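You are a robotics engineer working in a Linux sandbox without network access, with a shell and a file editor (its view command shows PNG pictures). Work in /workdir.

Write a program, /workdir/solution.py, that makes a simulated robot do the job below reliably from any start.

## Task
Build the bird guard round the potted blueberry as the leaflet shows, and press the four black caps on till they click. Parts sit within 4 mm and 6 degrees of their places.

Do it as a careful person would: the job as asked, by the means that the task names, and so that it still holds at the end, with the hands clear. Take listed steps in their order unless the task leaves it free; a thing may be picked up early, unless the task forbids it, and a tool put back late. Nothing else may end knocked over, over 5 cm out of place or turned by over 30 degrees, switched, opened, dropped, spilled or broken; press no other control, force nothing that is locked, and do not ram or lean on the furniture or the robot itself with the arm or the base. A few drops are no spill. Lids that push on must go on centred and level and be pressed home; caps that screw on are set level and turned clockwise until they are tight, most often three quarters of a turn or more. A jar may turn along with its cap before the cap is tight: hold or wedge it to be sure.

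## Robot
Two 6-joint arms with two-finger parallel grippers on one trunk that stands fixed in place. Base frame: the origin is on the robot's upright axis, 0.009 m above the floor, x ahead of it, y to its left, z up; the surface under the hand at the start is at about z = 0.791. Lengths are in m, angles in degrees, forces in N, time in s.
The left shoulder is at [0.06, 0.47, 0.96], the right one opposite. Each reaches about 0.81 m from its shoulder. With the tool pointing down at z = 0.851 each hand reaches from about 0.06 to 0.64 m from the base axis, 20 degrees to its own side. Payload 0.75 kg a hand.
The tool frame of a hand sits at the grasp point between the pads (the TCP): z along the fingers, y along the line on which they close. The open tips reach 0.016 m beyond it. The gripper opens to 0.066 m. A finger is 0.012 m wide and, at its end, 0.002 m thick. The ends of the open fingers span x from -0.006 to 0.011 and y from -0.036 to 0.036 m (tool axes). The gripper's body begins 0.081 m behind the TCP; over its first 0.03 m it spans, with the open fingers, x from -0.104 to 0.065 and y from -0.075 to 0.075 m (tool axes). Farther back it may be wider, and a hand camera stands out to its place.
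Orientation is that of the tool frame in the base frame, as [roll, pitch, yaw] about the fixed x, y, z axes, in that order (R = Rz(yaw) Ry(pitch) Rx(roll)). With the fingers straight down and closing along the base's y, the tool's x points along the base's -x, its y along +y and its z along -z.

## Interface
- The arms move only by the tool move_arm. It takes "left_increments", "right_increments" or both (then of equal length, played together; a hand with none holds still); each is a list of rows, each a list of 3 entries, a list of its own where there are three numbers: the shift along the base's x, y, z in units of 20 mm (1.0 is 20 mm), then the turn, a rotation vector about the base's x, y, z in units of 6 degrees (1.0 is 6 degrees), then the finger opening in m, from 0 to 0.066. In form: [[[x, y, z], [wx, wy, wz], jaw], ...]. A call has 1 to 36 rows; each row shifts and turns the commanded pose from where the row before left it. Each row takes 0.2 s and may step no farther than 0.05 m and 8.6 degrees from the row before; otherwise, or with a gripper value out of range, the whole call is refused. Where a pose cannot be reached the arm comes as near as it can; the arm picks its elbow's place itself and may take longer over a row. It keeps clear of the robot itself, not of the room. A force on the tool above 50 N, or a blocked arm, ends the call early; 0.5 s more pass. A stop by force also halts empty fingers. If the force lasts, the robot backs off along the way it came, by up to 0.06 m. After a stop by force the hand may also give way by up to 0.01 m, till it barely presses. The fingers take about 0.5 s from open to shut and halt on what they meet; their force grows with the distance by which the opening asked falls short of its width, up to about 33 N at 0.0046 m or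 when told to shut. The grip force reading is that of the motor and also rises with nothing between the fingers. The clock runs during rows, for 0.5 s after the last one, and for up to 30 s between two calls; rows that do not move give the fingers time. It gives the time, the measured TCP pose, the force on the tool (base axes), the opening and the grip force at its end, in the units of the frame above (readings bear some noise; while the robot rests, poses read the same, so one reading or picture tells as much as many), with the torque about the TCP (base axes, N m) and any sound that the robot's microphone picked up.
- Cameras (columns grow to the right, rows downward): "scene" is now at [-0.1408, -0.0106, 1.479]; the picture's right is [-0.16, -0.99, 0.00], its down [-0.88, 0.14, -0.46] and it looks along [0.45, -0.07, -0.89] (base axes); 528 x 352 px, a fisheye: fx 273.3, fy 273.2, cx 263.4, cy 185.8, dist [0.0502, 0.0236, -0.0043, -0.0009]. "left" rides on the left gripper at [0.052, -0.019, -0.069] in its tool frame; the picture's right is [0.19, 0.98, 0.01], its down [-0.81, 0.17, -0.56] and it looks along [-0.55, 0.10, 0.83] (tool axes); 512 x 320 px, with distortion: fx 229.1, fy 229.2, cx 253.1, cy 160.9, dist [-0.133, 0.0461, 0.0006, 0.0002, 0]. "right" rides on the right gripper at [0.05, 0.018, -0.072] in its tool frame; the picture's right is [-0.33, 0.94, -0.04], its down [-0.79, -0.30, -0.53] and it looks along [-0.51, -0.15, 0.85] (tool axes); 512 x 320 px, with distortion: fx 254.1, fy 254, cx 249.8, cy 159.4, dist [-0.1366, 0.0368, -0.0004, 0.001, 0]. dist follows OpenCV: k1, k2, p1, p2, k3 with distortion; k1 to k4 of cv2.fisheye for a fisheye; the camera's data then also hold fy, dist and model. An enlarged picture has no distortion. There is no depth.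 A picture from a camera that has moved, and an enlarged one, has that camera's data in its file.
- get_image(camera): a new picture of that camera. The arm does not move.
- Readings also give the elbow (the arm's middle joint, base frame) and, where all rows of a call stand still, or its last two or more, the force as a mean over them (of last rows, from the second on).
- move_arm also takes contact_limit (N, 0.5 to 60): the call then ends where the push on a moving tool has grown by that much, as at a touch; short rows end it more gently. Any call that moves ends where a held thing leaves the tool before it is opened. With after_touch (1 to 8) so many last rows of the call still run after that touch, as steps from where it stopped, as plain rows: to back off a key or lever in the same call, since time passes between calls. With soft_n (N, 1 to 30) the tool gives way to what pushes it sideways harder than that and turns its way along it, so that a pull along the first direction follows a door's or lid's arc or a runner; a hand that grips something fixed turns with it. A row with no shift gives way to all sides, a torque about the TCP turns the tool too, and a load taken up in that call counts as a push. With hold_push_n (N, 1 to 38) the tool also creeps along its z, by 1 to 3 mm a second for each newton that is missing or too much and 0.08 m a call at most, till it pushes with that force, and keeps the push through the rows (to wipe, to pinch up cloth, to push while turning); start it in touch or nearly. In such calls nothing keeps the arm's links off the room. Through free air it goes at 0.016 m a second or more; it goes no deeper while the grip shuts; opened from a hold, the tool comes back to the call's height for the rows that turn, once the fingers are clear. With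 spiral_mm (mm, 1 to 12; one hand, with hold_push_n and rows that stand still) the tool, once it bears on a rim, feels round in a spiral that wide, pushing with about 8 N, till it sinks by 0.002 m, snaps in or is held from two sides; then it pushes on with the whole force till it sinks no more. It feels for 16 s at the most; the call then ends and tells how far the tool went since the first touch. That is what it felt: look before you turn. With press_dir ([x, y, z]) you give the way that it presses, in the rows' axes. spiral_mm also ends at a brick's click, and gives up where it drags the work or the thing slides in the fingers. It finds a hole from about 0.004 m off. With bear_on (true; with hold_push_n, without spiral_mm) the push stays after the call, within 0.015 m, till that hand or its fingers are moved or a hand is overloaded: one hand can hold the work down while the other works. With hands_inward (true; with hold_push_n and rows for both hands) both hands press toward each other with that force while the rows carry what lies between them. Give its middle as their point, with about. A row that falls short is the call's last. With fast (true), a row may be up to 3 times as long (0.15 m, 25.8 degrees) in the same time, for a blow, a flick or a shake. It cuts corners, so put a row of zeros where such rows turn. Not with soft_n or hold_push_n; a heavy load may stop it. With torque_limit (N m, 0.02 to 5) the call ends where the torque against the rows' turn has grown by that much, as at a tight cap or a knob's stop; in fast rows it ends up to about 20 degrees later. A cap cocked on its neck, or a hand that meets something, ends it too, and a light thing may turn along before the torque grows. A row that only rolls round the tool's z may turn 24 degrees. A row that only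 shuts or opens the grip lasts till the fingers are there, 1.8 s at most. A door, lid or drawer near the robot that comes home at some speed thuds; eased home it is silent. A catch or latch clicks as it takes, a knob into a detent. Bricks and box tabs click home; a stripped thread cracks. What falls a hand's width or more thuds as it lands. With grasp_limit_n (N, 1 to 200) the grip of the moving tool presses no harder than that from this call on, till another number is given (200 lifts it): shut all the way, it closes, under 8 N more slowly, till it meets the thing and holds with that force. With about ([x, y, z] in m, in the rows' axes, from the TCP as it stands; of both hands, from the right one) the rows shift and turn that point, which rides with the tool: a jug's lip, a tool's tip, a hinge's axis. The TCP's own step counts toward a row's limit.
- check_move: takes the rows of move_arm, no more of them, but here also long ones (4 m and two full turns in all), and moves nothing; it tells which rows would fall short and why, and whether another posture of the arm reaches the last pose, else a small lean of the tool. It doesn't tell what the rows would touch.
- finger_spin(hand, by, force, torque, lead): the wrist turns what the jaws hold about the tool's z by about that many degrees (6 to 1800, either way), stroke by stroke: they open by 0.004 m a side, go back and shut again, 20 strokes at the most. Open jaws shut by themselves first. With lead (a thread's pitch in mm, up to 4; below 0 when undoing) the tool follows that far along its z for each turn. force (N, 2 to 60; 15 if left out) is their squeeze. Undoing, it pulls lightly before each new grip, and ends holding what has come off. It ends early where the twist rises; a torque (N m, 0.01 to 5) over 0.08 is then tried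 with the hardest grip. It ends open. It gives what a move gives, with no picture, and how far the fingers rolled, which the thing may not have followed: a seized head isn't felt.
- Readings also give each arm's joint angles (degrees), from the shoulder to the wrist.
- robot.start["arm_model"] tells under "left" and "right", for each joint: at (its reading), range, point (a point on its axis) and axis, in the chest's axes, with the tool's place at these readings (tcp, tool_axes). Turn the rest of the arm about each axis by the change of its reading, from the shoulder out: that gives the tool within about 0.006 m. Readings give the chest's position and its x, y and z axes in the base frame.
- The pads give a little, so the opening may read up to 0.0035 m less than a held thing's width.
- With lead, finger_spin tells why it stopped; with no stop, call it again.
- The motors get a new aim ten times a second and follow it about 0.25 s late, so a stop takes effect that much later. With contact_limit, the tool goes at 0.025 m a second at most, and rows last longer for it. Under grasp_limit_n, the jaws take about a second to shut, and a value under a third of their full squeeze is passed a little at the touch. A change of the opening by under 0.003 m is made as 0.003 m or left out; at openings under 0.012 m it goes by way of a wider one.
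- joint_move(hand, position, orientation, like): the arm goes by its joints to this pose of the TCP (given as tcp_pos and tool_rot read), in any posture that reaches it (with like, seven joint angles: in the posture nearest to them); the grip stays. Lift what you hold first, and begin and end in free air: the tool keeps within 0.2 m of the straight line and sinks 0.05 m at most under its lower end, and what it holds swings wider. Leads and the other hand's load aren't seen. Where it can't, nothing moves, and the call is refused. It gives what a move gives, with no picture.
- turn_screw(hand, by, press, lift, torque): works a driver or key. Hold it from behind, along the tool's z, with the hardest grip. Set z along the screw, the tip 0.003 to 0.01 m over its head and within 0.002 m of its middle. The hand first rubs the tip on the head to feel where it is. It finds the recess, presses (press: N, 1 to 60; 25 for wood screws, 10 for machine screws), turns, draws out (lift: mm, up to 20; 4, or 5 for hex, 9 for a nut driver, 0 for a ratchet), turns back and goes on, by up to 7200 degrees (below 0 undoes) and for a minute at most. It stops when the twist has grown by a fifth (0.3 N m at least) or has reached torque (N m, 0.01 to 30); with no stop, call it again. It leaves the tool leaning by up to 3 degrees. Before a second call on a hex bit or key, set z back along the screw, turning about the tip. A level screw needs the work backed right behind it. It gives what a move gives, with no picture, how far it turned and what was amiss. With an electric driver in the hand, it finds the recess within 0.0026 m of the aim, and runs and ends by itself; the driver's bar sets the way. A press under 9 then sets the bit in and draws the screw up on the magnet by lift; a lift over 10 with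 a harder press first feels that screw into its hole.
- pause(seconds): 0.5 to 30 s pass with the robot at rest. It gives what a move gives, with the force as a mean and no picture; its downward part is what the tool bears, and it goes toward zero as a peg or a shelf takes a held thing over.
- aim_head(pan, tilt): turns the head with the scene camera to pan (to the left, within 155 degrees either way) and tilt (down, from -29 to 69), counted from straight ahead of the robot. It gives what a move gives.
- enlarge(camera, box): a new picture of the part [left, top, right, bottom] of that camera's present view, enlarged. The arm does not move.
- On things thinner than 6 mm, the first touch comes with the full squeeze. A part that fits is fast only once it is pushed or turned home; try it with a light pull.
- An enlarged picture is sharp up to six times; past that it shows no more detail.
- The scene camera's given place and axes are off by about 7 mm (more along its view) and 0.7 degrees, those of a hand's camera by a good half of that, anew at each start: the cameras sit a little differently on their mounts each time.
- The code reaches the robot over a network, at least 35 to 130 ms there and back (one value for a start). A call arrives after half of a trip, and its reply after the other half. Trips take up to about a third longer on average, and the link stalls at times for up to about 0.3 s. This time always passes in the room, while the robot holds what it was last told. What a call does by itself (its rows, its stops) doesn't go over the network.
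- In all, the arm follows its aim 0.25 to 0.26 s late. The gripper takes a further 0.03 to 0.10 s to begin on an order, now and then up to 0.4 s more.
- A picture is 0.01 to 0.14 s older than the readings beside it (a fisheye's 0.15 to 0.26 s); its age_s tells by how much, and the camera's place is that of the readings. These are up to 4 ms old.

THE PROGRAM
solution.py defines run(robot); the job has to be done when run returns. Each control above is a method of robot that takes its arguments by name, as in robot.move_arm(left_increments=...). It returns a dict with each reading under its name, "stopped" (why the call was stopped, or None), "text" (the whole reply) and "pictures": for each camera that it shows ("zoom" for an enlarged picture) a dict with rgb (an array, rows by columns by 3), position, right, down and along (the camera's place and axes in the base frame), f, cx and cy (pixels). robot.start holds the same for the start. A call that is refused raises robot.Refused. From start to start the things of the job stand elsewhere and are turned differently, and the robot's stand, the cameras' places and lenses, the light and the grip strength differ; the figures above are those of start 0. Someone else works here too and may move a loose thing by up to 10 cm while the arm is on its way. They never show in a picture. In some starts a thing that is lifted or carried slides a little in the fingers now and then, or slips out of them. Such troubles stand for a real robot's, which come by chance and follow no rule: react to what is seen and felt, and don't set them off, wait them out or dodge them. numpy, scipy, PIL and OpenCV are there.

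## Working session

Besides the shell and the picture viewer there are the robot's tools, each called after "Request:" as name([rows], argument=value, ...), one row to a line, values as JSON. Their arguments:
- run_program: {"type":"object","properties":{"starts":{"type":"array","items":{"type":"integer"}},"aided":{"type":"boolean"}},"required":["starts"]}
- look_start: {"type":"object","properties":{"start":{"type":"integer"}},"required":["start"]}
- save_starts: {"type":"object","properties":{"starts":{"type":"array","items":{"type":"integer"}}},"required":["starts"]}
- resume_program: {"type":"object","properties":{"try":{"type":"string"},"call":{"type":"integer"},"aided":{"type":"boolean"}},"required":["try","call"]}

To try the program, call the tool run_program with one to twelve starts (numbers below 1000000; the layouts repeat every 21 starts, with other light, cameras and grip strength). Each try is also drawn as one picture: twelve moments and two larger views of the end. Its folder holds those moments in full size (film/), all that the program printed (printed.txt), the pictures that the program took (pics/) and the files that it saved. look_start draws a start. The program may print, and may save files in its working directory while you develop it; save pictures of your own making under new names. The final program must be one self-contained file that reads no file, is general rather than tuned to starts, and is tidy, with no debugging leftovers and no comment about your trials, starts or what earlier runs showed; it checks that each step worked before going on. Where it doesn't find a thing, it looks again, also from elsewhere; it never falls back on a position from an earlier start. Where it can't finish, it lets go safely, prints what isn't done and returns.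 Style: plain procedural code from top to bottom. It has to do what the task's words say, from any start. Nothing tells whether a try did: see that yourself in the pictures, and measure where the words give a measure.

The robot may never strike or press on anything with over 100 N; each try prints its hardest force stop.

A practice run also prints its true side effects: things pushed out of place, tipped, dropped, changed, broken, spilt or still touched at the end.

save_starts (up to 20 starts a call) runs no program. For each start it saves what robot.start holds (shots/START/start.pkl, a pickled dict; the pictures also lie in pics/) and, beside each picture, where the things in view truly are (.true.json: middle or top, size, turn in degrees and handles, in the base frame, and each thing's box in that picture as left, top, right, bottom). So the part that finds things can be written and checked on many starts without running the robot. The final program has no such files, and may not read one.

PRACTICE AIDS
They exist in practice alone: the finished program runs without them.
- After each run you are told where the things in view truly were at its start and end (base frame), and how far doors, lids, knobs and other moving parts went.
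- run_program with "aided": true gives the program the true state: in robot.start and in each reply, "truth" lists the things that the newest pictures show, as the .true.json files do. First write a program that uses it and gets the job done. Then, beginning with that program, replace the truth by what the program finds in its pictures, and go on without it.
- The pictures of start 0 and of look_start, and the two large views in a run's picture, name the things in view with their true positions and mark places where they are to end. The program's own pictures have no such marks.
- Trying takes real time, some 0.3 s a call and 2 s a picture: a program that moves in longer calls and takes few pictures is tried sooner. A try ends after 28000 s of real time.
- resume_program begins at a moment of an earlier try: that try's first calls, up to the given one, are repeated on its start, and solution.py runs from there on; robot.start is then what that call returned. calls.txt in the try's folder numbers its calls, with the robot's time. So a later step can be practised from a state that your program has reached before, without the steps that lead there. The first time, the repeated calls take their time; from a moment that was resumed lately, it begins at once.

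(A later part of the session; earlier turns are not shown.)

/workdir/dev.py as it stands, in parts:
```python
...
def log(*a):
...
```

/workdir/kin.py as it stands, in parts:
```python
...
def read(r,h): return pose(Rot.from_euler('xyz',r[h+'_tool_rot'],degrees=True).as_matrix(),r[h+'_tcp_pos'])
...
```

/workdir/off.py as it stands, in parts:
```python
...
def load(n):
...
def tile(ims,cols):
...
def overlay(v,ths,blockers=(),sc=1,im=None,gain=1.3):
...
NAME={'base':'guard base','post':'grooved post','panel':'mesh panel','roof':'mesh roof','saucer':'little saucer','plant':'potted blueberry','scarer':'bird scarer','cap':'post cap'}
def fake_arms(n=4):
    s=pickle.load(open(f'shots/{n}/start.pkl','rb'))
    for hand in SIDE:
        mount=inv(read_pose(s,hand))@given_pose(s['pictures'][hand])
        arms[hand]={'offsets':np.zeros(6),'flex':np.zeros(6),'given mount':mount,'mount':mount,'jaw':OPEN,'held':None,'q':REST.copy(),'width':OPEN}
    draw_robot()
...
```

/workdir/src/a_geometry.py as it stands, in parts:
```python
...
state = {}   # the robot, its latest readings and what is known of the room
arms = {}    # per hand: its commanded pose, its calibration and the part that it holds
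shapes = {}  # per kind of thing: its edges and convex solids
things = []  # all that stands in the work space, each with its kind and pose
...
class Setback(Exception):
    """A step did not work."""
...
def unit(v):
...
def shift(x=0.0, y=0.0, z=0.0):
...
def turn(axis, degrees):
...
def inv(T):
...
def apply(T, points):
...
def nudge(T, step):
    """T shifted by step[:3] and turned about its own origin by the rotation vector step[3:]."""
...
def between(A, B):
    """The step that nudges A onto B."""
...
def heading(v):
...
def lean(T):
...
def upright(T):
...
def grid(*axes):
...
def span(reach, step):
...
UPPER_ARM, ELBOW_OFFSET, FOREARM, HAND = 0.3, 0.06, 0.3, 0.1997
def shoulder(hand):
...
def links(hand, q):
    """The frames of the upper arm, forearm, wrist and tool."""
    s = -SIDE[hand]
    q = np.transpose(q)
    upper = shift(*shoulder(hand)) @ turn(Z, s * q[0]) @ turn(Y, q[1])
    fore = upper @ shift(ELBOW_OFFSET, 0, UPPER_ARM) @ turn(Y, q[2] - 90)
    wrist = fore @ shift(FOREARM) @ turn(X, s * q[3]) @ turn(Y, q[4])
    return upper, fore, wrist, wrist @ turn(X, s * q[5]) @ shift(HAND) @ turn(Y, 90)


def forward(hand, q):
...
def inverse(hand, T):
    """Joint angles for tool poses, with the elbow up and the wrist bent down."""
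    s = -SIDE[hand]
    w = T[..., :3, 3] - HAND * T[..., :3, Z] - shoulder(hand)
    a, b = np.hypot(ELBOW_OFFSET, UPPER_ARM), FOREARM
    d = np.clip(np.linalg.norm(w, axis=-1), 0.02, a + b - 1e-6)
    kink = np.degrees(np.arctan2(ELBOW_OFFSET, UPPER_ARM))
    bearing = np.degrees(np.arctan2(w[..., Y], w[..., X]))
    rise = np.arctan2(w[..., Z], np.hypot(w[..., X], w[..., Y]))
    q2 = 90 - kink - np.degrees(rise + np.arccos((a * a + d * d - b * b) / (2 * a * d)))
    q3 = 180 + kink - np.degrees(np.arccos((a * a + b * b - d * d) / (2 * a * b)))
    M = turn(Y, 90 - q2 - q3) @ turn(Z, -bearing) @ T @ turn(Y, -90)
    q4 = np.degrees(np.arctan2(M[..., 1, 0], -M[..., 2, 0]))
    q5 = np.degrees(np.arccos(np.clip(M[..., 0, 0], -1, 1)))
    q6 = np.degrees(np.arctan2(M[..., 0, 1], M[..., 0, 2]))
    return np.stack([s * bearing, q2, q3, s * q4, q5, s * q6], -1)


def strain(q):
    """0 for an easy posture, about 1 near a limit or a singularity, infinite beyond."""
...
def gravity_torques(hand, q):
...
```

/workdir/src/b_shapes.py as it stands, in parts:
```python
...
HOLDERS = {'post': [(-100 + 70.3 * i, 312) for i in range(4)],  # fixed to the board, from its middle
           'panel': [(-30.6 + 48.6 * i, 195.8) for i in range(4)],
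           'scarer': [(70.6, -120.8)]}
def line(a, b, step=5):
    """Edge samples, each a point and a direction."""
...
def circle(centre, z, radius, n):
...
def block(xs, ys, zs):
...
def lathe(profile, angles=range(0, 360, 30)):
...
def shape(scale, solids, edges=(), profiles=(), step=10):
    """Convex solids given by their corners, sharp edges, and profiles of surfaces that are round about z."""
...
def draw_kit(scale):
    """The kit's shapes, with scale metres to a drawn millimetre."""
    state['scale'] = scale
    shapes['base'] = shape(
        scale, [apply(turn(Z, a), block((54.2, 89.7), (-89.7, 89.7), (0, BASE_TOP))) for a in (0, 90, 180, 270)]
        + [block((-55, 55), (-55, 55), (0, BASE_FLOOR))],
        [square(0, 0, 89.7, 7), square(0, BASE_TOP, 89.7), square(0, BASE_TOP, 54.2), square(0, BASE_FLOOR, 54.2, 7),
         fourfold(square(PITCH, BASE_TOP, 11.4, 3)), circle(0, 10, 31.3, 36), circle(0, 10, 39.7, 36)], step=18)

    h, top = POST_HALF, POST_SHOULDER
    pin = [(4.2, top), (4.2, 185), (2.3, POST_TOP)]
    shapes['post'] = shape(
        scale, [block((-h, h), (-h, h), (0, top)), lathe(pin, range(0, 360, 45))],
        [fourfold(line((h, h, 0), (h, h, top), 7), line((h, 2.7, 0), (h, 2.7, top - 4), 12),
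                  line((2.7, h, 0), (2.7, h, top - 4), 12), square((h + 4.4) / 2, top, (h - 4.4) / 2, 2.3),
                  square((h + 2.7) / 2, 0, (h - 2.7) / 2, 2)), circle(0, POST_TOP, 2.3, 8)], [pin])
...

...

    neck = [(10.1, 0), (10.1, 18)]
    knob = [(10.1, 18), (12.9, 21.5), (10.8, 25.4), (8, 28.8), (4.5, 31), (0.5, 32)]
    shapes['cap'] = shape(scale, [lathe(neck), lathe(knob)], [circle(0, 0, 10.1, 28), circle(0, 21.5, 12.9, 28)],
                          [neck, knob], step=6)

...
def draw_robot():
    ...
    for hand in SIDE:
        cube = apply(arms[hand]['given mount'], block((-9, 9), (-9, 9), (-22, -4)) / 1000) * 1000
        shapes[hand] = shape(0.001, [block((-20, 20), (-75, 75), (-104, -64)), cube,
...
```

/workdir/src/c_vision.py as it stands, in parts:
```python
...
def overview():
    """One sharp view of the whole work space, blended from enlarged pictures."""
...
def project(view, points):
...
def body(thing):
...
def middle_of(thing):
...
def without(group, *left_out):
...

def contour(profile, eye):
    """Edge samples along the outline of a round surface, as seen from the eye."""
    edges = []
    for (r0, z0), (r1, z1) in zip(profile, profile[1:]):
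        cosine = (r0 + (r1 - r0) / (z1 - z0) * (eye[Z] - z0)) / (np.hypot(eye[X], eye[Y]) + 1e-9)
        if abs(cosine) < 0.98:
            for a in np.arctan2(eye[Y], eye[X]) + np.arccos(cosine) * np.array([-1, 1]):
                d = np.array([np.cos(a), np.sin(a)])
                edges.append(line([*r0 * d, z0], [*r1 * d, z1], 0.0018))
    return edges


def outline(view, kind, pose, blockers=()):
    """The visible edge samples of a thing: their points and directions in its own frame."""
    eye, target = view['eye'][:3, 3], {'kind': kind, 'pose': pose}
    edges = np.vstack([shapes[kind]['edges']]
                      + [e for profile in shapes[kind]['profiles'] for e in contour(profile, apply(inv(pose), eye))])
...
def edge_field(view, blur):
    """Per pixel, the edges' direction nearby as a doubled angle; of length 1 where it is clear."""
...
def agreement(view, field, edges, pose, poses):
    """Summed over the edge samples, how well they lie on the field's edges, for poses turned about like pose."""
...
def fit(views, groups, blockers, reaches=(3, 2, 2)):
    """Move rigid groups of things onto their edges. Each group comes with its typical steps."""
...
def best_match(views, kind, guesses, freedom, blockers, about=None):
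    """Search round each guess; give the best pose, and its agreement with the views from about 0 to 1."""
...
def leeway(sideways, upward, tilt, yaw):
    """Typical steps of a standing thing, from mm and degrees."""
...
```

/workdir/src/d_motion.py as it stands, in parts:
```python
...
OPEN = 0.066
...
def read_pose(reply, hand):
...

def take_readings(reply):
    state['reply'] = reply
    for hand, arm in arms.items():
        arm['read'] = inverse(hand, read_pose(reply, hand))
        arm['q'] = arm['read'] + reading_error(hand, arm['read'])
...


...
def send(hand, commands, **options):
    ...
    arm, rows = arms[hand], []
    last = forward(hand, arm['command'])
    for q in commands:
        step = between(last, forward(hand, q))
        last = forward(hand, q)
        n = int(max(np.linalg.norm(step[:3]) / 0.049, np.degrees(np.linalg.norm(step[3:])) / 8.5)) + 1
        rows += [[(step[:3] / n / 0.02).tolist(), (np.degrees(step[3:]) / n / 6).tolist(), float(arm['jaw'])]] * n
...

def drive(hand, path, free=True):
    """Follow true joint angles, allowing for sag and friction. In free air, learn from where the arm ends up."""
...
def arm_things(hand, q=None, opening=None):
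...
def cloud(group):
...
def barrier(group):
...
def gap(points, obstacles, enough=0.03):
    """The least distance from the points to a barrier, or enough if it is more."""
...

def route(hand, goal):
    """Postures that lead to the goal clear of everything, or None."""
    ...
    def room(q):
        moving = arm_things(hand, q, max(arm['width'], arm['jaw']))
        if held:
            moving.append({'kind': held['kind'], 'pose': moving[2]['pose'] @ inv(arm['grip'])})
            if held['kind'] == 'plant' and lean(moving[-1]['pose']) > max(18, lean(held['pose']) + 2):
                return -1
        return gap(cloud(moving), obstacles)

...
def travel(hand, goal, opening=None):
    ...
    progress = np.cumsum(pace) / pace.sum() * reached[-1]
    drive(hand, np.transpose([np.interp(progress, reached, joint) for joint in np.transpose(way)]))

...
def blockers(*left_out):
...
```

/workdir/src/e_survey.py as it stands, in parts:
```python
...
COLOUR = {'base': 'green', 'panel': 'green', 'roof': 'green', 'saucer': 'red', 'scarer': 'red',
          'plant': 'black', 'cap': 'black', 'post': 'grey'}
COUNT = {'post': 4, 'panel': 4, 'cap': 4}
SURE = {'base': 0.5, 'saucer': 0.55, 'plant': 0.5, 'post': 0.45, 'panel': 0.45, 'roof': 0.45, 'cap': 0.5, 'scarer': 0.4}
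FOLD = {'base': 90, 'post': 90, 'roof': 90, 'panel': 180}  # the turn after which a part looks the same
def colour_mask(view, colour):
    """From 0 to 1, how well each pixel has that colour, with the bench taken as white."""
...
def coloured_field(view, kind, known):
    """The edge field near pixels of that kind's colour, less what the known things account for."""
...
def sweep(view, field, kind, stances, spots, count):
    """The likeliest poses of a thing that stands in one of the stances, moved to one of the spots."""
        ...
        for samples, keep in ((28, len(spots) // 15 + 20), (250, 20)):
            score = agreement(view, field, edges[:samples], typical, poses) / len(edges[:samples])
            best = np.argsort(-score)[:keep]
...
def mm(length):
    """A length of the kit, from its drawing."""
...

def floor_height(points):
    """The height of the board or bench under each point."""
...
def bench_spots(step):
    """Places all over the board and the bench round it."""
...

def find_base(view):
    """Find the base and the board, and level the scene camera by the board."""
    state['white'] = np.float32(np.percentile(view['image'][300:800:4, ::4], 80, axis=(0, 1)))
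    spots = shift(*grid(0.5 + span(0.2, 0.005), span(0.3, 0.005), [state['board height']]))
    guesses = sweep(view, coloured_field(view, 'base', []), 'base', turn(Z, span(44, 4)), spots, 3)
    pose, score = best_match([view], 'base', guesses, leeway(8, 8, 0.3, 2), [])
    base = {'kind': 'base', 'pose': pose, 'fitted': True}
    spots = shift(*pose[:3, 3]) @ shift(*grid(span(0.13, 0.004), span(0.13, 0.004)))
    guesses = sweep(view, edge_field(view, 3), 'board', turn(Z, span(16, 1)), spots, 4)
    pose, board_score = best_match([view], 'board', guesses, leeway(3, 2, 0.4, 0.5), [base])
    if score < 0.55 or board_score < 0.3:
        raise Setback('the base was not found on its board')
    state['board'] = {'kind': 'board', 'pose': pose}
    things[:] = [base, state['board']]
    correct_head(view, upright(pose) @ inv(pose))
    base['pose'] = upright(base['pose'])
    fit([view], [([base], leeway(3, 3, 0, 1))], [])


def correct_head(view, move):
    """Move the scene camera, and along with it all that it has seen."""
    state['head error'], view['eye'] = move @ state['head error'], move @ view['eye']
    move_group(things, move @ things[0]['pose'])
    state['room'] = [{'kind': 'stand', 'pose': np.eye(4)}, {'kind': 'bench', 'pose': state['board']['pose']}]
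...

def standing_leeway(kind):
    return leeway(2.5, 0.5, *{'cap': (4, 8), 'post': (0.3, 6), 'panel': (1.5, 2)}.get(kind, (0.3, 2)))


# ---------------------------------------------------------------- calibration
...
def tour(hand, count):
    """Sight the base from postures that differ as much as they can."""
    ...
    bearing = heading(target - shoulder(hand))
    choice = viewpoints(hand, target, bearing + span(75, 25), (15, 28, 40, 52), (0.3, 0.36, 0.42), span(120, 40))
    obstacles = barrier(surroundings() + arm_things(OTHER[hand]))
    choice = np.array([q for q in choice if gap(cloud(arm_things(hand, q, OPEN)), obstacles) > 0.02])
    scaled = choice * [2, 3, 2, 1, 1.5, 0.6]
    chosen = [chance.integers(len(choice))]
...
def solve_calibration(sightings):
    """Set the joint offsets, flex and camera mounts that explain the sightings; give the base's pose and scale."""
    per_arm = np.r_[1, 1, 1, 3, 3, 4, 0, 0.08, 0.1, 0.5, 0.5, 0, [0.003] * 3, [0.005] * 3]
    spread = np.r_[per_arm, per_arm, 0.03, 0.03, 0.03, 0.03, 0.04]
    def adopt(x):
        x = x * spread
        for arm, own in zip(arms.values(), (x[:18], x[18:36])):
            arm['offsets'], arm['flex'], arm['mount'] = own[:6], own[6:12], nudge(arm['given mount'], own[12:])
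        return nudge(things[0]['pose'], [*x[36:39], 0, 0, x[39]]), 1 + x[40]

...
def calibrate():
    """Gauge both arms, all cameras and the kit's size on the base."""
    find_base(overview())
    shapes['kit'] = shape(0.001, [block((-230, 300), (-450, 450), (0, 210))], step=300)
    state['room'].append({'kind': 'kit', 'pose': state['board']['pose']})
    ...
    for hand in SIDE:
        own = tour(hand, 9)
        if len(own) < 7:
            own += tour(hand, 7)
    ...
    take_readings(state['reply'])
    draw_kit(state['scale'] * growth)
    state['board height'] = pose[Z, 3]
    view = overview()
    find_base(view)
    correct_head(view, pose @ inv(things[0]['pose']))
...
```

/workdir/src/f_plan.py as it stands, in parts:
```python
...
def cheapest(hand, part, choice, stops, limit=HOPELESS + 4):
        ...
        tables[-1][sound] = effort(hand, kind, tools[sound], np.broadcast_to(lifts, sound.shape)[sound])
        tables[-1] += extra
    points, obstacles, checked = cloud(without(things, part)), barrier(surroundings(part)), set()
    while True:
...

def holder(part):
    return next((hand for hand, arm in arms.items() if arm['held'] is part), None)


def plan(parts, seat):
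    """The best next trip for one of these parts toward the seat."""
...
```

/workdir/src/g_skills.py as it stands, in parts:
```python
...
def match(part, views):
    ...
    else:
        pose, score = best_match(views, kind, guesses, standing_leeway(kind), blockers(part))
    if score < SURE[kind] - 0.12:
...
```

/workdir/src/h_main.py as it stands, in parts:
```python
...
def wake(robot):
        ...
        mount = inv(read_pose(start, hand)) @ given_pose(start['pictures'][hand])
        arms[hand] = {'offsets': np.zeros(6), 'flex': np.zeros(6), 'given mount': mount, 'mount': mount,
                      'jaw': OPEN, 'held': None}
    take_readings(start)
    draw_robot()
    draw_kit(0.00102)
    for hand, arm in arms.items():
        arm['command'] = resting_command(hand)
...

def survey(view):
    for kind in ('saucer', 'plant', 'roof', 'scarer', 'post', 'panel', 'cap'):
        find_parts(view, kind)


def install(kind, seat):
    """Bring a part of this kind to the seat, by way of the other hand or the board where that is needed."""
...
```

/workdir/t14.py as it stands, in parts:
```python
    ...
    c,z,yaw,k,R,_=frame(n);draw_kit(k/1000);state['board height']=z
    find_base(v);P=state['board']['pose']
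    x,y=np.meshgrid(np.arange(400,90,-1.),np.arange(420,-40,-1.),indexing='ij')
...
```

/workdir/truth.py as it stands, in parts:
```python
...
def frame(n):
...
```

```bash
cd /workdir && cat > t15.py <<'EOF'
exec(open('off.py').read())
def solve(S,B0,k0,truth=None,extra=(),show=True):
    per=np.r_[1,1,1,3,3,4, 0,.08,.1,.5,.5,0,[.003]*3,[.005]*3, np.full(3,.005*('sh' in extra)),np.full(2,.01*('tilt' in extra)),.02*('f' in extra),np.full(3,.003*('len' in extra))]
    n=len(per);spread=np.r_[per,per,.03,.03,.03,.03,.04]
    if truth is not None: spread[-5:]=[.0005,.0005,.0005,.002,.003];B0=truth[0]
    g0=truth[1]/k0 if truth else 1
    def miss(x):
        global UPPER_ARM,FOREARM,ELBOW_OFFSET
        y=x*spread;B=nudge(B0,[*y[-5:-2],0,0,y[-2]]);g=g0+y[-1];r=[]
        for h,q,T in S:
            o=y[:n] if h=='left' else y[n:2*n]
            UPPER_ARM,FOREARM,ELBOW_OFFSET=np.array([.3,.3,.06])+o[24:27]
            E=nudge(shift(*shoulder(h)),[*o[18:23],0])@shift(*-shoulder(h))@forward(h,q+o[:6]+o[6:12]*gravity_torques(h,q))@nudge(arms[h]['given mount'],o[12:18])
            r.append(between(B,E@shift(*(g-1)*T[:3,3])@shift(z=o[23]*T[2,3])@T)/np.repeat([.0004,.0017],3))
        return np.r_[np.ravel(r),x]
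    s=least_squares(miss,np.zeros(len(spread)));y=s.x*spread;C=np.sqrt(np.diag(np.linalg.inv(s.jac.T@s.jac)))*spread
    B=nudge(B0,[*y[-5:-2],0,0,y[-2]])
    print(' ',extra,'T' if truth else '-','chi %.0f prior %.0f'%(2*s.cost,s.x@s.x),(B[:3,3]*1000).round(1),'yaw %.2f k %.4f'%(heading(B[:3,0]),k0*(g0+y[-1])),'sd',(C[-5:]*[1e3,1e3,1e3,57,1e2]).round(1),'mount',(y[12:15]*1000).round(1),(y[n+12:n+15]*1000).round(1),(C[12:15]*1000).round(1),*[(1000*y[i+18:i+n][per[18:]>0]).round(1) for i in(0,n)])
for run_,n,c,yaw,k in(('015',4,(.527,.025,.8152),0,1.0086),('015',2,(.451,-.1315,.8112),.8,1.024)):
    S,(s,a,t)=pickle.load(open(f'runs/{run_}_start{n}/cal.pkl','rb'));arms.update(a);print(n)
    for ex in((),('f',),('sh',),('tilt',),('len',)):
        for tr in(None,(shift(*c)@turn(Z,yaw),k)): solve(S,t[0]['pose'],s['scale']*1000,tr,ex)
EOF
python3 t15.py | sed -E 's/ +/ /g'
```

```text
4
 () - chi 96 prior 18 [529.1 28.9 815.2] yaw 0.36 k 1.0199 sd [0.6 0.7 0.7 0.1 0.4] mount [ 0.9 -4.7 -6.8] [ 2.5 -0.1 2.6] [0.6 0.4 1.7] [] []
 () T chi 136 prior 36 [528. 26.3 815.7] yaw 0.19 k 1.0123 sd [0.4 0.4 0.4 0. 0.2] mount [ 0.2 -4.6 -3.9] [ 1.5 -0.1 4.9] [0.4 0.4 1.1] [] []
 ('f',) - chi 93 prior 15 [529.2 28.9 815. ] yaw 0.36 k 1.0268 sd [0.6 0.7 0.7 0.1 0.9] mount [-1. -4.1 -5.1] [ 3.5 -0. -0.1] [1.3 0.6 2.1] [-12.7] [0.2]
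 ('f',) T chi 133 prior 35 [528.1 26.4 815.7] yaw 0.20 k 1.0109 sd [0.4 0.4 0.4 0. 0.3] mount [ 0.2 -4.6 -3.6] [3.8 0.6 1.7] [1.2 0.5 1.9] [0.8] [11.]
 ('sh',) - chi 94 prior 18 [529.4 29.5 814.4] yaw 0.43 k 1.0210 sd [3.6 4.6 3.6 0.4 0.4] mount [ 1. -4.6 -6.9] [ 2.5 -0.1 3.1] [0.6 0.4 1.9] [-0.4 0.7 -0.4] [ 0.3 -1. 0.3]
 ('sh',) T chi 101 prior 20 [527. 25. 815.2] yaw 0.03 k 1.0125 sd [0.5 0.5 0.5 0.1 0.2] mount [-0. -4.7 -3.9] [ 1.4 -0.1 5.9] [0.5 0.4 1.3] [ 0.5 -0.7 -0. ] [-5. -1.8 0.3]
 ('tilt',) - chi 54 prior 17 [530.4 29.5 814.9] yaw 0.66 k 1.0155 sd [0.8 0.7 0.8 0.1 0.4] mount [ 0.4 -4.7 -4.9] [ 2.1 -0.1 3.3] [0.6 0.4 1.8] [ 2.8 -1. ] [-3. 13.6]
 ('tilt',) T chi 113 prior 44 [528.2 26.3 815.9] yaw 0.37 k 1.0112 sd [0.4 0.4 0.4 0.1 0.2] mount [ 0.1 -4.6 -3.8] [ 1.5 -0.1 4.6] [0.4 0.4 1.1] [5. 0.3] [-0.7 7.1]
 ('len',) - chi 87 prior 16 [528.9 24.8 814.5] yaw 0.12 k 1.0210 sd [0.7 2.4 0.8 0.1 0.4] mount [ 0.7 -4.7 -5. ] [ 3. -0.1 -0.2] [0.6 0.4 2. ] [1.6 0.1 1.2] [-2.3 -1.1 -1.5]
 ('len',) T chi 97 prior 18 [527.6 24.9 815.1] yaw 0.12 k 1.0119 sd [0.4 0.5 0.4 0. 0.2] mount [-0.3 -4.6 -2.4] [ 1.9 -0.2 2.7] [0.4 0.4 1.1] [ 1. -0.2 1. ] [-2.6 -1.4 -1.7]
2
 () - chi 76 prior 10 [ 458.1 -129.4 811.5] yaw 1.14 k 1.0215 sd [0.5 0.5 0.5 0.1 0.3] mount [ 3.9 2.6 -0.6] [1. 0.4 2.5] [0.7 0.4 1.4] [] []
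 () T chi 199 prior 82 [ 454.9 -130.8 812.2] yaw 1.03 k 1.0222 sd [0.3 0.4 0.3 0. 0.2] mount [ 4.1 2.6 -1.2] [0.7 0.3 0.2] [0.5 0.4 1. ] [] []
 ('f',) - chi 75 prior 10 [ 458.1 -129.4 811.5] yaw 1.14 k 1.0246 sd [0.5 0.5 0.5 0.1 0.7] mount [ 3.4 2.9 -0.4] [0.8 0.2 2.2] [1.4 0.7 1.9] [-4.3] [-3.]
 ('f',) T chi 196 prior 80 [ 454.8 -130.8 812.2] yaw 1.02 k 1.0250 sd [0.3 0.4 0.3 0. 0.3] mount [ 3.2 3. -0.5] [-1. -0.4 1.9] [1.3 0.5 1.8] [-5.4] [-9.1]
 ('sh',) - chi 72 prior 11 [ 458.3 -129.5 810.9] yaw 1.12 k 1.0226 sd [3.6 4.3 3.6 0.4 0.4] mount [ 4. 2.6 -0.8] [1. 0.3 3. ] [0.7 0.4 1.6] [ 0.5 0.8 -0.4] [-0.3 -0.9 0.4]
 ('sh',) T chi 77 prior 15 [ 451.1 -131.5 811.2] yaw 0.82 k 1.0234 sd [0.5 0.5 0.5 0.1 0.2] mount [ 4.2 2.6 -1.1] [1.1 0.3 2.6] [0.5 0.4 1.3] [-3.4 0.8 -0.1] [-9.2 -0.8 0.6]
 ('tilt',) - chi 62 prior 11 [ 458.8 -129.4 811.3] yaw 1.05 k 1.0228 sd [0.6 0.5 0.6 0.1 0.4] mount [ 4.2 2.7 -1.9] [1.1 0.4 1.8] [0.7 0.4 1.5] [4.6 7.7] [-3. 3.1]
 ('tilt',) T chi 193 prior 82 [ 454.9 -130.8 812.4] yaw 0.99 k 1.0222 sd [0.4 0.4 0.4 0.1 0.2] mount [ 4.2 2.7 -2.1] [ 0.8 0.4 -0.1] [0.5 0.4 1.1] [5.8 4.4] [-2. -0.1]
 ('len',) - chi 71 prior 10 [ 457.1 -130.7 811.2] yaw 1.06 k 1.0195 sd [0.7 1.7 0.6 0.1 0.4] mount [3.5 2.6 0.4] [1. 0.2 1.7] [0.7 0.4 1.8] [-0.1 -0.1 0.8] [-1.4 -1.6 0.1]
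 ('len',) T chi 135 prior 43 [ 453.5 -132.1 811.5] yaw 0.94 k 1.0205 sd [0.4 0.5 0.4 0. 0.2] mount [ 3.7 2.7 -0.3] [ 1.8 -0.3 -2. ] [0.5 0.4 1. ] [-0.4 -0.6 0.6] [-3.8 -3.7 -0.2]
```

```bash
cd /workdir && ls runs/015_start2/o | grep jpg | tr '\n' ' '; cat mont.py; sed -n 68,74p runs/015_start2/calls.txt | cut -c1-150; python3 mont.py v/a.png 3 1 runs/015_start2/o/0072_saucer.jpg runs/015_start2/o/0079_saucer.jpg runs/015_start2/o/0085_plant.jpg; ls runs/015_start2/film
```

```text
0058_survey.jpg 0061_saucer.jpg 0068_saucer.jpg 0072_saucer.jpg 0079_saucer.jpg 0082_saucer.jpg 0085_plant.jpg 0092_plant.jpg #!/usr/bin/env python3
import sys,cv2,numpy as np,os
out=sys.argv[1]; cols=int(sys.argv[2]); sc=float(sys.argv[3]); fs=sys.argv[4:]
ims=[]
for f in fs:
    im=cv2.imread(f)
    if sc!=1: im=cv2.resize(im,None,fx=sc,fy=sc,interpolation=cv2.INTER_AREA if sc<1 else cv2.INTER_CUBIC)
    cv2.putText(im,os.path.basename(f)[:-4],(3,14),0,0.45,(0,255,255),1); ims.append(im)
H=max(i.shape[0] for i in ims);W=max(i.shape[1] for i in ims)
rows=[]
for r in range(0,len(ims),cols):
    h=max(i.shape[0] for i in ims[r:r+cols]); row=np.zeros((h,W*cols,3),np.uint8)
    for k,i in enumerate(ims[r:r+cols]): row[:i.shape[0],k*W:k*W+i.shape[1]]=i
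    rows.append(row)
cv2.imwrite(out,np.vstack(rows))
68 129.9 s enlarge
69 137.3 s move_arm
70 145.2 s move_arm
71 146.8 s move_arm
72 146.9 s enlarge
73 148.0 s move_arm
74 148.8 s move_arm
00_0s.png
01_12s.png
02_24s.png
03_42s.png
04_61s.png
05_75s.png
06_99s.png
07_123s.png
08_137s.png
09_153s.png
10_174s.png
11_194s.png
```

View /workdir/v/a.png

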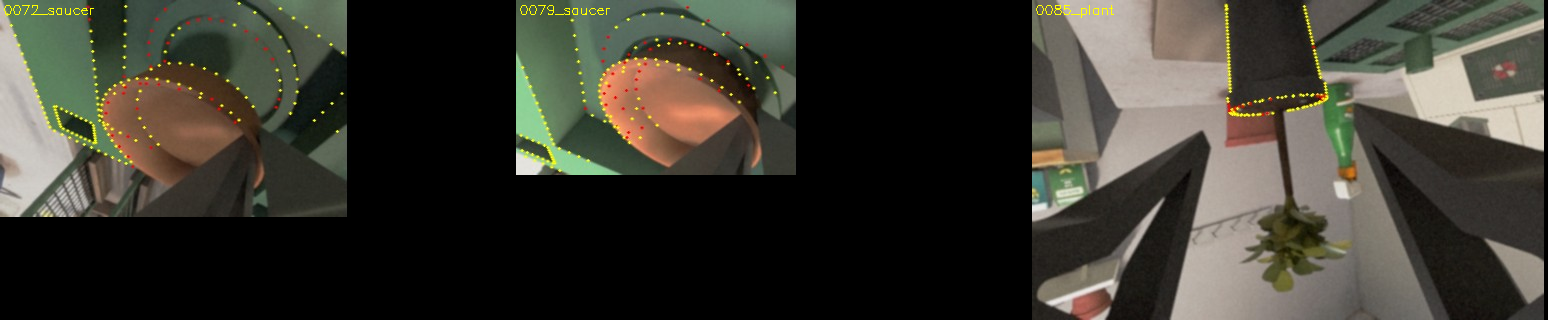

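View /workdir/runs/015_start2/film.png

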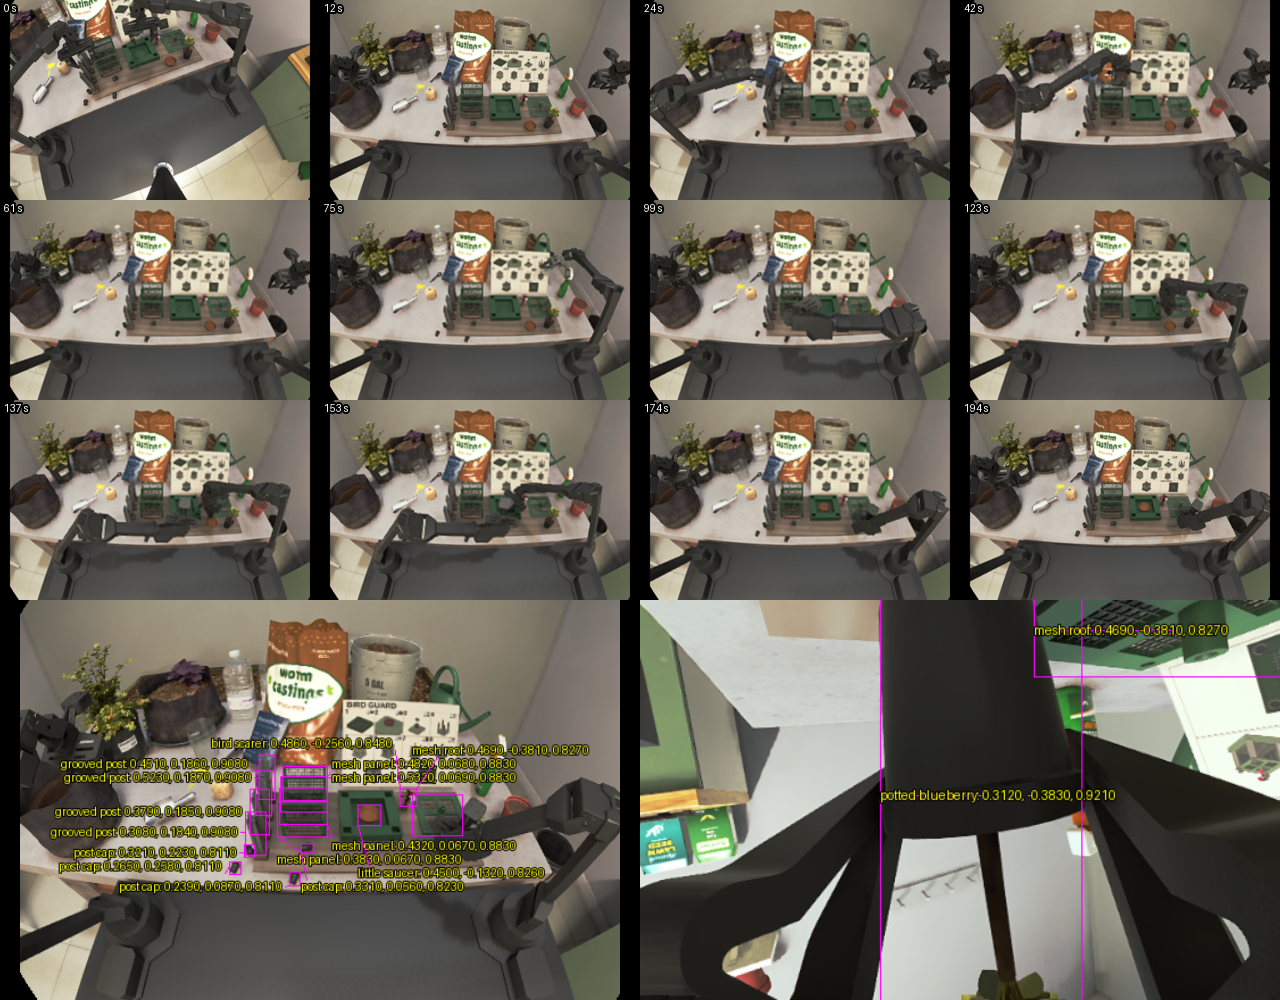

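```bash
cd /workdir && cat > ed.py <<'EOF'
import glob
def rep(a,b,n=1):
    hits=[f for f in sorted(glob.glob('/workdir/src/*.py'))+['/workdir/dev.py'] if a in open(f).read()]
    assert len(hits)==1 and open(hits[0]).read().count(a)==n,(a[:60],hits)
    s=open(hits[0]).read();open(hits[0],'w').write(s.replace(a,b))
def fn(name,text):
    "replace a top-level function"
    import re
    for f in sorted(glob.glob('/workdir/src/*.py')):
        s=open(f).read();m=re.search(r'^def %s\(.*?(?=\n\n\n|\Z)'%name,s,re.S|re.M)
        if m:
            t=text.strip('\n');open(f,'w').write((s[:m.start()]+t+s[m.end():] if t else s[:m.start()]+s[m.end()+3:]).rstrip('\n')+'\n');return
    raise KeyError(name)
EOF
python3 - <<'EOF'
from ed import *
rep("upper = shift(*shoulder(hand)) @ turn","upper = arms[hand]['shoulder'] @ turn")
rep("    w = T[..., :3, 3] - HAND * T[..., :3, Z] - shoulder(hand)","    T = inv(arms[hand]['shoulder']) @ T\n    w = T[..., :3, 3] - HAND * T[..., :3, Z]")
rep("def take_readings(reply):",'''def as_read(hand):
    """Turns a pose of the truly mounted arm into one as the robot reckons it."""
    return shift(*shoulder(hand)) @ inv(arms[hand]['shoulder'])


def take_readings(reply):''')
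rep("inverse(hand, read_pose(reply, hand))","inverse(hand, inv(as_read(hand)) @ read_pose(reply, hand))")
rep('''    last = forward(hand, arm['command'])
    for q in commands:
        step = between(last, forward(hand, q))
        last = forward(hand, q)
''','''    poses = as_read(hand) @ forward(hand, [arm['command'], *commands])
    for A, B in zip(poses, poses[1:]):
        step = between(A, B)
''')
rep("cube = apply(arms[hand]['given mount']","cube = apply(arms[hand]['mount']")
rep("""        arms[hand] = {'offsets': np.zeros(6), 'flex': np.zeros(6), 'given mount': mount, 'mount': mount,
                      'jaw': OPEN, 'held': None}""","""        arms[hand] = {'shoulder': shift(*shoulder(hand)), 'offsets': np.zeros(6), 'flex': np.zeros(6),
                      'given mount': mount, 'mount': mount, 'jaw': OPEN, 'held': None}""")
rep("[0.003] * 3, [0.005] * 3]","[0.003] * 3, [0.005] * 6, 0.008, 0.008, 0]")
rep('''        for arm, own in zip(arms.values(), (x[:18], x[18:36])):
            arm['offsets'], arm['flex'], arm['mount'] = own[:6], own[6:12], nudge(arm['given mount'], own[12:])
        return nudge(things[0]['pose'], [*x[36:39], 0, 0, x[39]]), 1 + x[40]''','''        for (hand, arm), own in zip(arms.items(), (x[:24], x[24:48])):
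            arm.update(offsets=own[:6], flex=own[6:12], mount=nudge(arm['given mount'], own[12:18]),
                       shoulder=nudge(shift(*shoulder(hand)), own[18:]))
        return nudge(things[0]['pose'], [*x[48:51], 0, 0, x[51]]), 1 + x[52]''')
rep("Set the joint offsets, flex and camera mounts that explain","Set the joint offsets, flex and mounts that explain")
rep("(15, 28, 40, 52), (0.3, 0.36, 0.42), span(120, 40))","(15, 28, 40, 52, 62), (0.27, 0.31, 0.39, 0.47),\n                        span(120, 40))")
rep("    scaled = choice * [2, 3, 2, 1, 1.5, 0.6]","    scaled = np.c_[choice * [2, 3, 2, 1, 1.5, 0.6], 900 * np.linalg.norm(forward(hand, choice)[:, :3, 3] - target, axis=1)]")
rep("[block((-230, 300), (-450, 450), (0, 210))], step=300)","[block((-230, 300), (-450, 450), (0, 155)), block((-230, 300), (200, 450), (0, 205))],\n                          step=300)")
rep("own = tour(hand, 9)\n        if len(own) < 7:","own = tour(hand, 11)\n        if len(own) < 8:")
rep("    draw_kit(state['scale'] * growth)\n","    draw_robot()\n    draw_kit(state['scale'] * growth)\n")
rep("circle(0, 10, 31.3, 36), ","")
# upright carrying
rep("def route(hand, goal):",'''def levelled(hand, q):
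    """The posture, changed so that a held plant stays upright."""
    arm = arms[hand]
    if not arm['held'] or arm['held']['kind'] != 'plant':
        return q
    tool = forward(hand, q)
    up = (tool @ inv(arm['grip']))[:3, Z]
    return inverse(hand, nudge(tool, [0, 0, 0, *unit(np.cross(up, [0, 0, 1])) * np.arccos(min(up[Z], 1))]))


def route(hand, goal):''')
rep("""        moving = arm_things(hand, q, max(arm['width'], arm['jaw']))
        if held:
            moving.append({'kind': held['kind'], 'pose': moving[2]['pose'] @ inv(arm['grip'])})
            if held['kind'] == 'plant' and lean(moving[-1]['pose']) > max(18, lean(held['pose']) + 2):
                return -1
        return gap(cloud(moving), obstacles)""","""        level = levelled(hand, q)
        moving = arm_things(hand, level, max(arm['width'], arm['jaw']))
        if held:
            moving.append({'kind': held['kind'], 'pose': moving[2]['pose'] @ inv(arm['grip'])})
        return gap(cloud(moving), obstacles) if np.abs(level - q).max() < 8 or strain(level) < 0.9 else -1""")
rep("""    drive(hand, np.transpose([np.interp(progress, reached, joint) for joint in np.transpose(way)]))""","""    path = np.transpose([np.interp(progress, reached, joint) for joint in np.transpose(way)])
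    drive(hand, [levelled(hand, q) for q in path])""")
rep("""        tables[-1] += extra
""","""        if holder(part) == hand:
            tables[-1] += np.abs(inverse(hand, tools) - arms[hand]['q']).max(-1) / 500
        tables[-1] += extra
""")
fn('stances','''
def stances(kind, tilts=(84,)):
    """The ways in which a part can stand or lie; a cap may also lean on something."""
    if kind == 'cap':
        tilt, yaw = grid(tilts, np.arange(0, 360, 15))
        lying = turn(Z, yaw) @ shift(z=mm(11.7 + np.abs(tilt - 84) / 7)) @ turn(Y, tilt) @ shift(z=-mm(16))
        return np.concatenate([lying, [np.eye(4)]])
    return turn(Z, np.arange(0, FOLD.get(kind, 1), 15 if kind == 'post' else 4))
''')
fn('find_base','''
def find_base(view):
    state['white'] = np.float32(np.percentile(view['image'][300:800:4, ::4], 80, axis=(0, 1)))
    spots = shift(*grid(0.5 + span(0.2, 0.005), span(0.3, 0.005), [state['board height']]))
    guesses = sweep(view, coloured_field(view, 'base', []), 'base', turn(Z, span(44, 4)), spots, 3)
    return best_match([view], 'base', guesses, leeway(8, 8, 0.3, 2), [])


def find_board(view):
    """Find the base and the board, and level the scene camera by the board."""
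    pose, score = find_base(view)
    base = {'kind': 'base', 'pose': pose, 'fitted': True}
    spots = shift(*pose[:3, 3]) @ shift(*grid(span(0.13, 0.004), span(0.13, 0.004)))
    guesses = sweep(view, edge_field(view, 3), 'board', turn(Z, span(16, 1)), spots, 4)
    pose, board_score = best_match([view], 'board', guesses, leeway(3, 2, 0.4, 0.5), [base])
    if score < 0.55 or board_score < 0.3:
        raise Setback('the base was not found on its board')
    state['board'] = {'kind': 'board', 'pose': pose}
    things[:] = [base, state['board']]
    correct_head(view, upright(pose) @ inv(pose))
    base['pose'] = upright(base['pose'])
    fit([view], [([base], leeway(3, 3, 0, 1))], [])
''')
rep("    find_base(overview())","    find_board(overview())")
rep("    view = overview()\n    find_base(view)","    view = overview()\n    find_board(view)")
fn('find_parts','''
def dark_spots(view):
    """The places on the bench at which something small and black shows."""
    mask, spots = colour_mask(view, 'black'), bench_spots(0.003)
    blobs = cv2.GaussianBlur(mask, (0, 0), 7) - cv2.GaussianBlur(mask, (0, 0), 22)
    pixels = np.clip(project(view, spots[:, :3, 3] + [0, 0, mm(13)]), 0, np.array(mask.shape[::-1]) - 1).astype(int)
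    return spots[np.argsort(-blobs[pixels[:, Y], pixels[:, X]])[:1500]]


def has_room(kind, pose):
    """Whether a part could be there, next to the known things."""
    return gap(body({'kind': kind, 'pose': pose}), barrier(without(things, state['board']))) > -0.004 and all(
        np.linalg.norm(apply(pose, shapes[kind]['middle']) - middle_of(t)) > 0.018 for t in things if t['kind'] == kind)


def find_parts(view, kind):
    """Find the loose parts of a kind: in the board's holders, or anywhere on the bench."""
    for _ in range(COUNT.get(kind, 1) - sum(t['kind'] == kind for t in things)):
        found = [(None, 0)]
        for x, y in HOLDERS.get(kind, []):
            guess = state['board']['pose'] @ shift(mm(x), mm(y))
            freedom = np.diag([0.001, 0.004, 0.0005, 0, 0.02, 0.01]) if kind == 'panel' else leeway(1, 0.3, 0.3, 2)
            if has_room(kind, guess):
                pose, score = best_match([view], kind, [guess], freedom, blockers())
                found.append((pose, score + 0.1))
        if max(score for _, score in found) < 0.72:
            field = coloured_field(view, kind, without(things, state['board']))
            spots = dark_spots(view) if kind == 'cap' else bench_spots(0.004)
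            found += [best_match([view], kind, [guess], standing_leeway(kind), blockers())
                      for guess in sweep(view, field, kind, stances(kind, (62, 84)), spots, 6) if has_room(kind, guess)]
        pose, score = max(found, key=lambda result: result[1])
        if score < SURE[kind] + 0.05:
            return
        things.append({'kind': kind, 'pose': pose, 'score': score})


def survey(view):
    """Find all the loose parts afresh."""
    things[:] = [t for t in things if t.get('fitted') or t is state['board'] or holder(t)]
    for kind in ('saucer', 'plant', 'roof', 'post', 'panel', 'scarer', 'cap'):
        find_parts(view, kind)
''')
s=open('src/h_main.py').read();a=s.index('def survey');b=s.index('def install');open('src/h_main.py','w').write(s[:a]+s[b:])
fn('standing_leeway','''
def standing_leeway(kind):
    return leeway(2.5, *{'cap': (1, 5, 8), 'post': (0.5, 0.3, 6), 'panel': (0.5, 1.5, 2)}.get(kind, (0.7, 0.3, 2)))
''')
fn('holder','')
rep("def floor_height(","""def holder(part):
    return next((hand for hand, arm in arms.items() if arm['held'] is part), None)


def floor_height(""")
EOF
sed -i "s/arms\[hand\]={'offsets'/arms[hand]={'shoulder':shift(*shoulder(hand)),'offsets'/" off.py
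cat > t10.py <<'EOF'
exec(open('off.py').read())
ims=[];fake_arms()
for n in map(int,sys.argv[1:]):
    T=load(n);v=overview()
    c,z,yaw,k,R,_=frame(n);draw_kit(k/1000);state['board height']=z
    find_board(v);B=things[0]['pose'];correct_head(v,shift(*c,z)@turn(Z,heading(B[:3,0]))@inv(B));s='%d'%n
    state['board']['pose'][Z,3]=z;fit([v],[([state['board']],leeway(2,0,0,.3))],things);t0=time.time();survey(v)
    for t in things[2:]:
        u=min((u for u in T if u['name']==NAME[t['kind']]),key=lambda u:np.linalg.norm(middle_of(t)-u['centre']))
        s+=' %s%d(%d)'%(t['kind'][:2],t['score']*100,1000*np.linalg.norm(middle_of(t)-u['centre']))
        if t['kind']=='cap':
            p=project(v,middle_of(t)).astype(int);w=dict(v,image=v['image'][p[1]-35:p[1]+35,p[0]-35:p[0]+35],centre=v['centre']-p+35);ims.append(overlay(w,[t],things,2,gain=1.8))
    print(s,'%.0fs'%(time.time()-t0))
cv2.imwrite('v/a.png',tile(ims,10))
EOF
python3 t10.py 0 2 3 7 13 16 18 33
```

```text
0 sa92(2) pl83(4) ro69(3) po86(3) po84(2) po83(2) po78(2) pa83(2) pa78(2) pa86(3) pa82(4) sc59(3) ca72(4) ca73(8) ca70(5) ca65(5) 5s
2 sa88(1) pl76(2) ro66(1) po84(2) po79(3) po76(3) po76(3) pa92(2) pa79(2) pa91(3) pa77(1) sc59(4) ca77(5) ca64(2) ca64(3) ca58(1) 4s
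3 sa93(3) pl83(3) ro68(3) po86(6) po81(4) po81(3) po79(4) pa91(4) pa90(2) pa93(4) pa89(2) sc54(3) ca75(3) ca66(4) ca63(11) 3s
7 sa88(2) pl78(3) ro66(3) po86(4) po77(3) po76(4) po70(3) pa86(3) pa79(3) pa71(3) pa71(4) sc62(8) ca82(4) ca60(4) 6s
13 sa89(4) pl85(9) ro70(5) po82(5) po81(5) po80(6) po73(5) pa86(4) pa81(3) pa80(3) pa84(5) sc58(3) ca81(4) ca79(3) ca71(9) 3s
16 sa92(1) pl83(4) ro73(5) po83(9) po83(9) po81(9) po76(7) pa82(4) pa82(3) pa73(4) pa67(4) sc58(3) ca83(7) ca77(8) ca65(2) 5s
18 sa90(1) pl86(5) ro68(2) po82(2) po80(3) po76(3) po74(3) pa92(1) pa83(1) pa96(1) pa83(1) sc65(5) ca74(3) ca71(4) ca68(4) 3s
33 sa90(4) pl82(8) ro71(6) po84(5) po81(5) po76(5) po72(5) pa87(3) pa81(5) pa91(5) pa80(3) sc65(4) ca78(4) ca76(7) ca75(4) ca58(7) 3s
```

View /workdir/v/a.png

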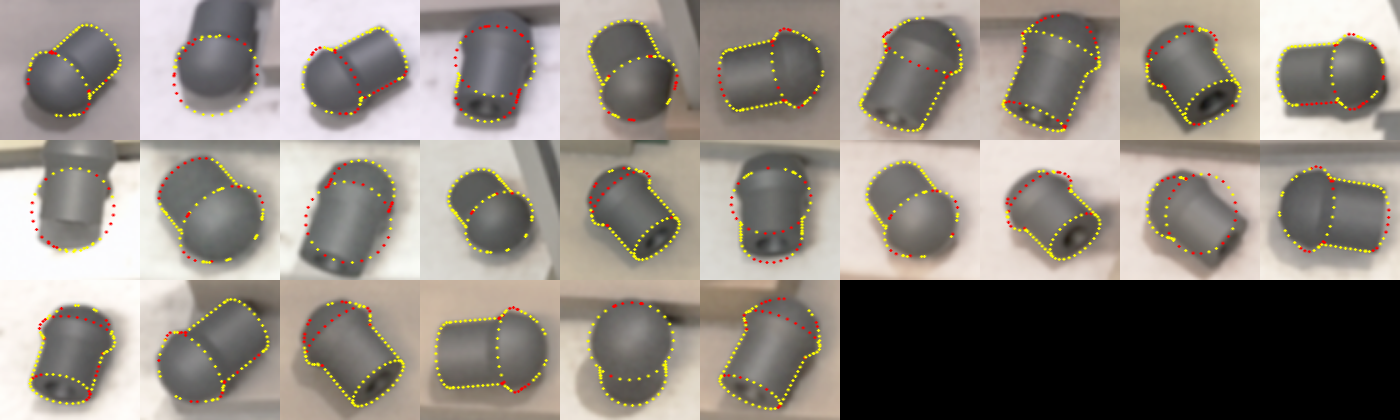

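```bash
cd /workdir && python3 - <<'EOF'
from ed import *
fn('contour','''
def contour(profile, eye):
    """Edge samples along the outline of a round surface, as seen from the eye."""
    r, z = profile.T
    cosines = (r[:-1] + np.diff(r) / np.diff(z) * (eye[Z] - z[:-1])) / (np.hypot(eye[X], eye[Y]) + 1e-9)
    edges = []
    for side in (-1, 1):
        angles = np.arctan2(eye[Y], eye[X]) + side * np.arccos(np.clip(cosines, -1, 1))
        for i, a in enumerate(angles):
            if abs(cosines[i]) < 1:
                edges.append(line(*arc(0, z[i:i + 2], r[i:i + 2], np.array([a, a]))[:, :3], 0.0018))
            n = round(abs(a - angles[i - 1]) * r[i] / 0.0018) if i else 0
            if n:
                edges.append(arc(0, z[i], r[i], np.linspace(angles[i - 1], a, 2 * n + 1)[1::2]))
    return edges
''')
fn('circle','''
def arc(centre, z, radius, angles):
    c, s = np.cos(angles), np.sin(angles)
    return np.c_[centre + radius * c, centre + radius * s, z + 0 * c, -s, c, 0 * c]


def circle(centre, z, radius, n):
    return arc(centre, z, radius, np.arange(n) * 2 * np.pi / n)
''')
rep('''    neck = [(10.1, 0), (10.1, 18)]
    knob = [(10.1, 18), (12.9, 21.5), (10.8, 25.4), (8, 28.8), (4.5, 31), (0.5, 32)]
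    shapes['cap'] = shape(scale, [lathe(neck), lathe(knob)], [circle(0, 0, 10.1, 28), circle(0, 21.5, 12.9, 28)],
                          [neck, knob], step=6)''','''    neck = [(10.1, 0), (10.1, 17)]
    knob = [(10.1, 17), (12.8, 21), (11.4, 25.4), (8.4, 28.9), (4.6, 31.2), (0.5, 32)]
    shapes['cap'] = shape(scale, [lathe(neck), lathe(knob)], [circle(0, 0, 10.1, 28)], [neck, knob], step=6)''')
fn('coloured_field','''
def silhouette(view, group):
    mask = np.zeros(view['image'].shape[:2], np.uint8)
    for thing in group:
        for corners in shapes[thing['kind']]['corners']:
            pixels = np.clip(project(view, apply(thing['pose'], corners)), -9999, 9999)
            cv2.fillConvexPoly(mask, cv2.convexHull(np.int32(pixels.round())), 1)
    return mask


def coloured_field(view, kind, known):
    """The edge field near pixels of that kind's colour, less what the known things account for."""
    mask = colour_mask(view, COLOUR[kind]) * (1 - cv2.dilate(silhouette(view, known), np.ones((3, 3))))
    mask = cv2.dilate(cv2.erode(mask, np.ones((3, 3))), np.ones((11, 11)))
    return edge_field(view, 3) * mask[..., None]


def darkness(view, pose):
    """By how much a cap's silhouette is darker than the band round it, as a share of the contrast there."""
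    inside = silhouette(view, [{'kind': 'cap', 'pose': pose}])
    band = cv2.dilate(inside, np.ones((13, 13))) - inside
    if inside.sum() < 50 or not band.any():
        return 0
    inner, outer = (np.log(view['image'][mask > 0].mean(1)) for mask in (inside, band))
    limit = 0.6 * np.median(inner) + 0.4 * np.percentile(outer, 80)
    return np.mean(inner < limit) - np.mean(outer < limit)


def best_standing(views, kind, guesses, hiding):
    """The best match for a part that stands or lies free; a cap must also fill its outline."""
    found = [best_match(views, kind, [guess], standing_leeway(kind), hiding) for guess in guesses]
    if kind == 'cap':
        found = [(pose, 0.6 * score + 0.4 * np.mean([darkness(view, pose) for view in views])) for pose, score in found]
    return max([(None, 0), *found], key=lambda result: result[1])
''')
rep('''            found += [best_match([view], kind, [guess], standing_leeway(kind), blockers())
                      for guess in sweep(view, field, kind, stances(kind, (62, 84)), spots, 6) if has_room(kind, guess)]
''','''            guesses = sweep(view, field, kind, stances(kind, (62, 84)), spots, 12 if kind == 'cap' else 5)
            found.append(best_standing([view], kind, [g for g in guesses if has_room(kind, g)], blockers()))
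''')
rep("score = agreement(view, field, edges[:samples], typical, poses) / len(edges[:samples])","score = agreement(view, field, edges[:samples], typical, poses) / (len(edges[:samples]) + 40)")
EOF
python3 t10.py 0 2 3 7 13 16 18 33 | sed 's/ sa.*sc/ sc/'
```

```text
0 sc59(3) ca77(3) ca75(3) ca69(4) ca65(3) 5s
2 sc61(4) ca81(4) ca78(3) ca74(3) ca73(5) 5s
3 sc56(6) ca76(4) ca71(4) ca58(5) 5s
7 sc62(8) ca85(4) ca84(3) 8s
13 sc59(3) ca87(2) ca84(6) ca71(5) ca61(290) 6s
16 sc57(3) ca86(7) ca84(3) ca78(8) 7s
18 sc66(6) ca89(2) ca83(8) ca66(3) ca56(289) 4s
33 sc65(4) ca83(6) ca78(5) ca71(4) ca64(9) 5s
```

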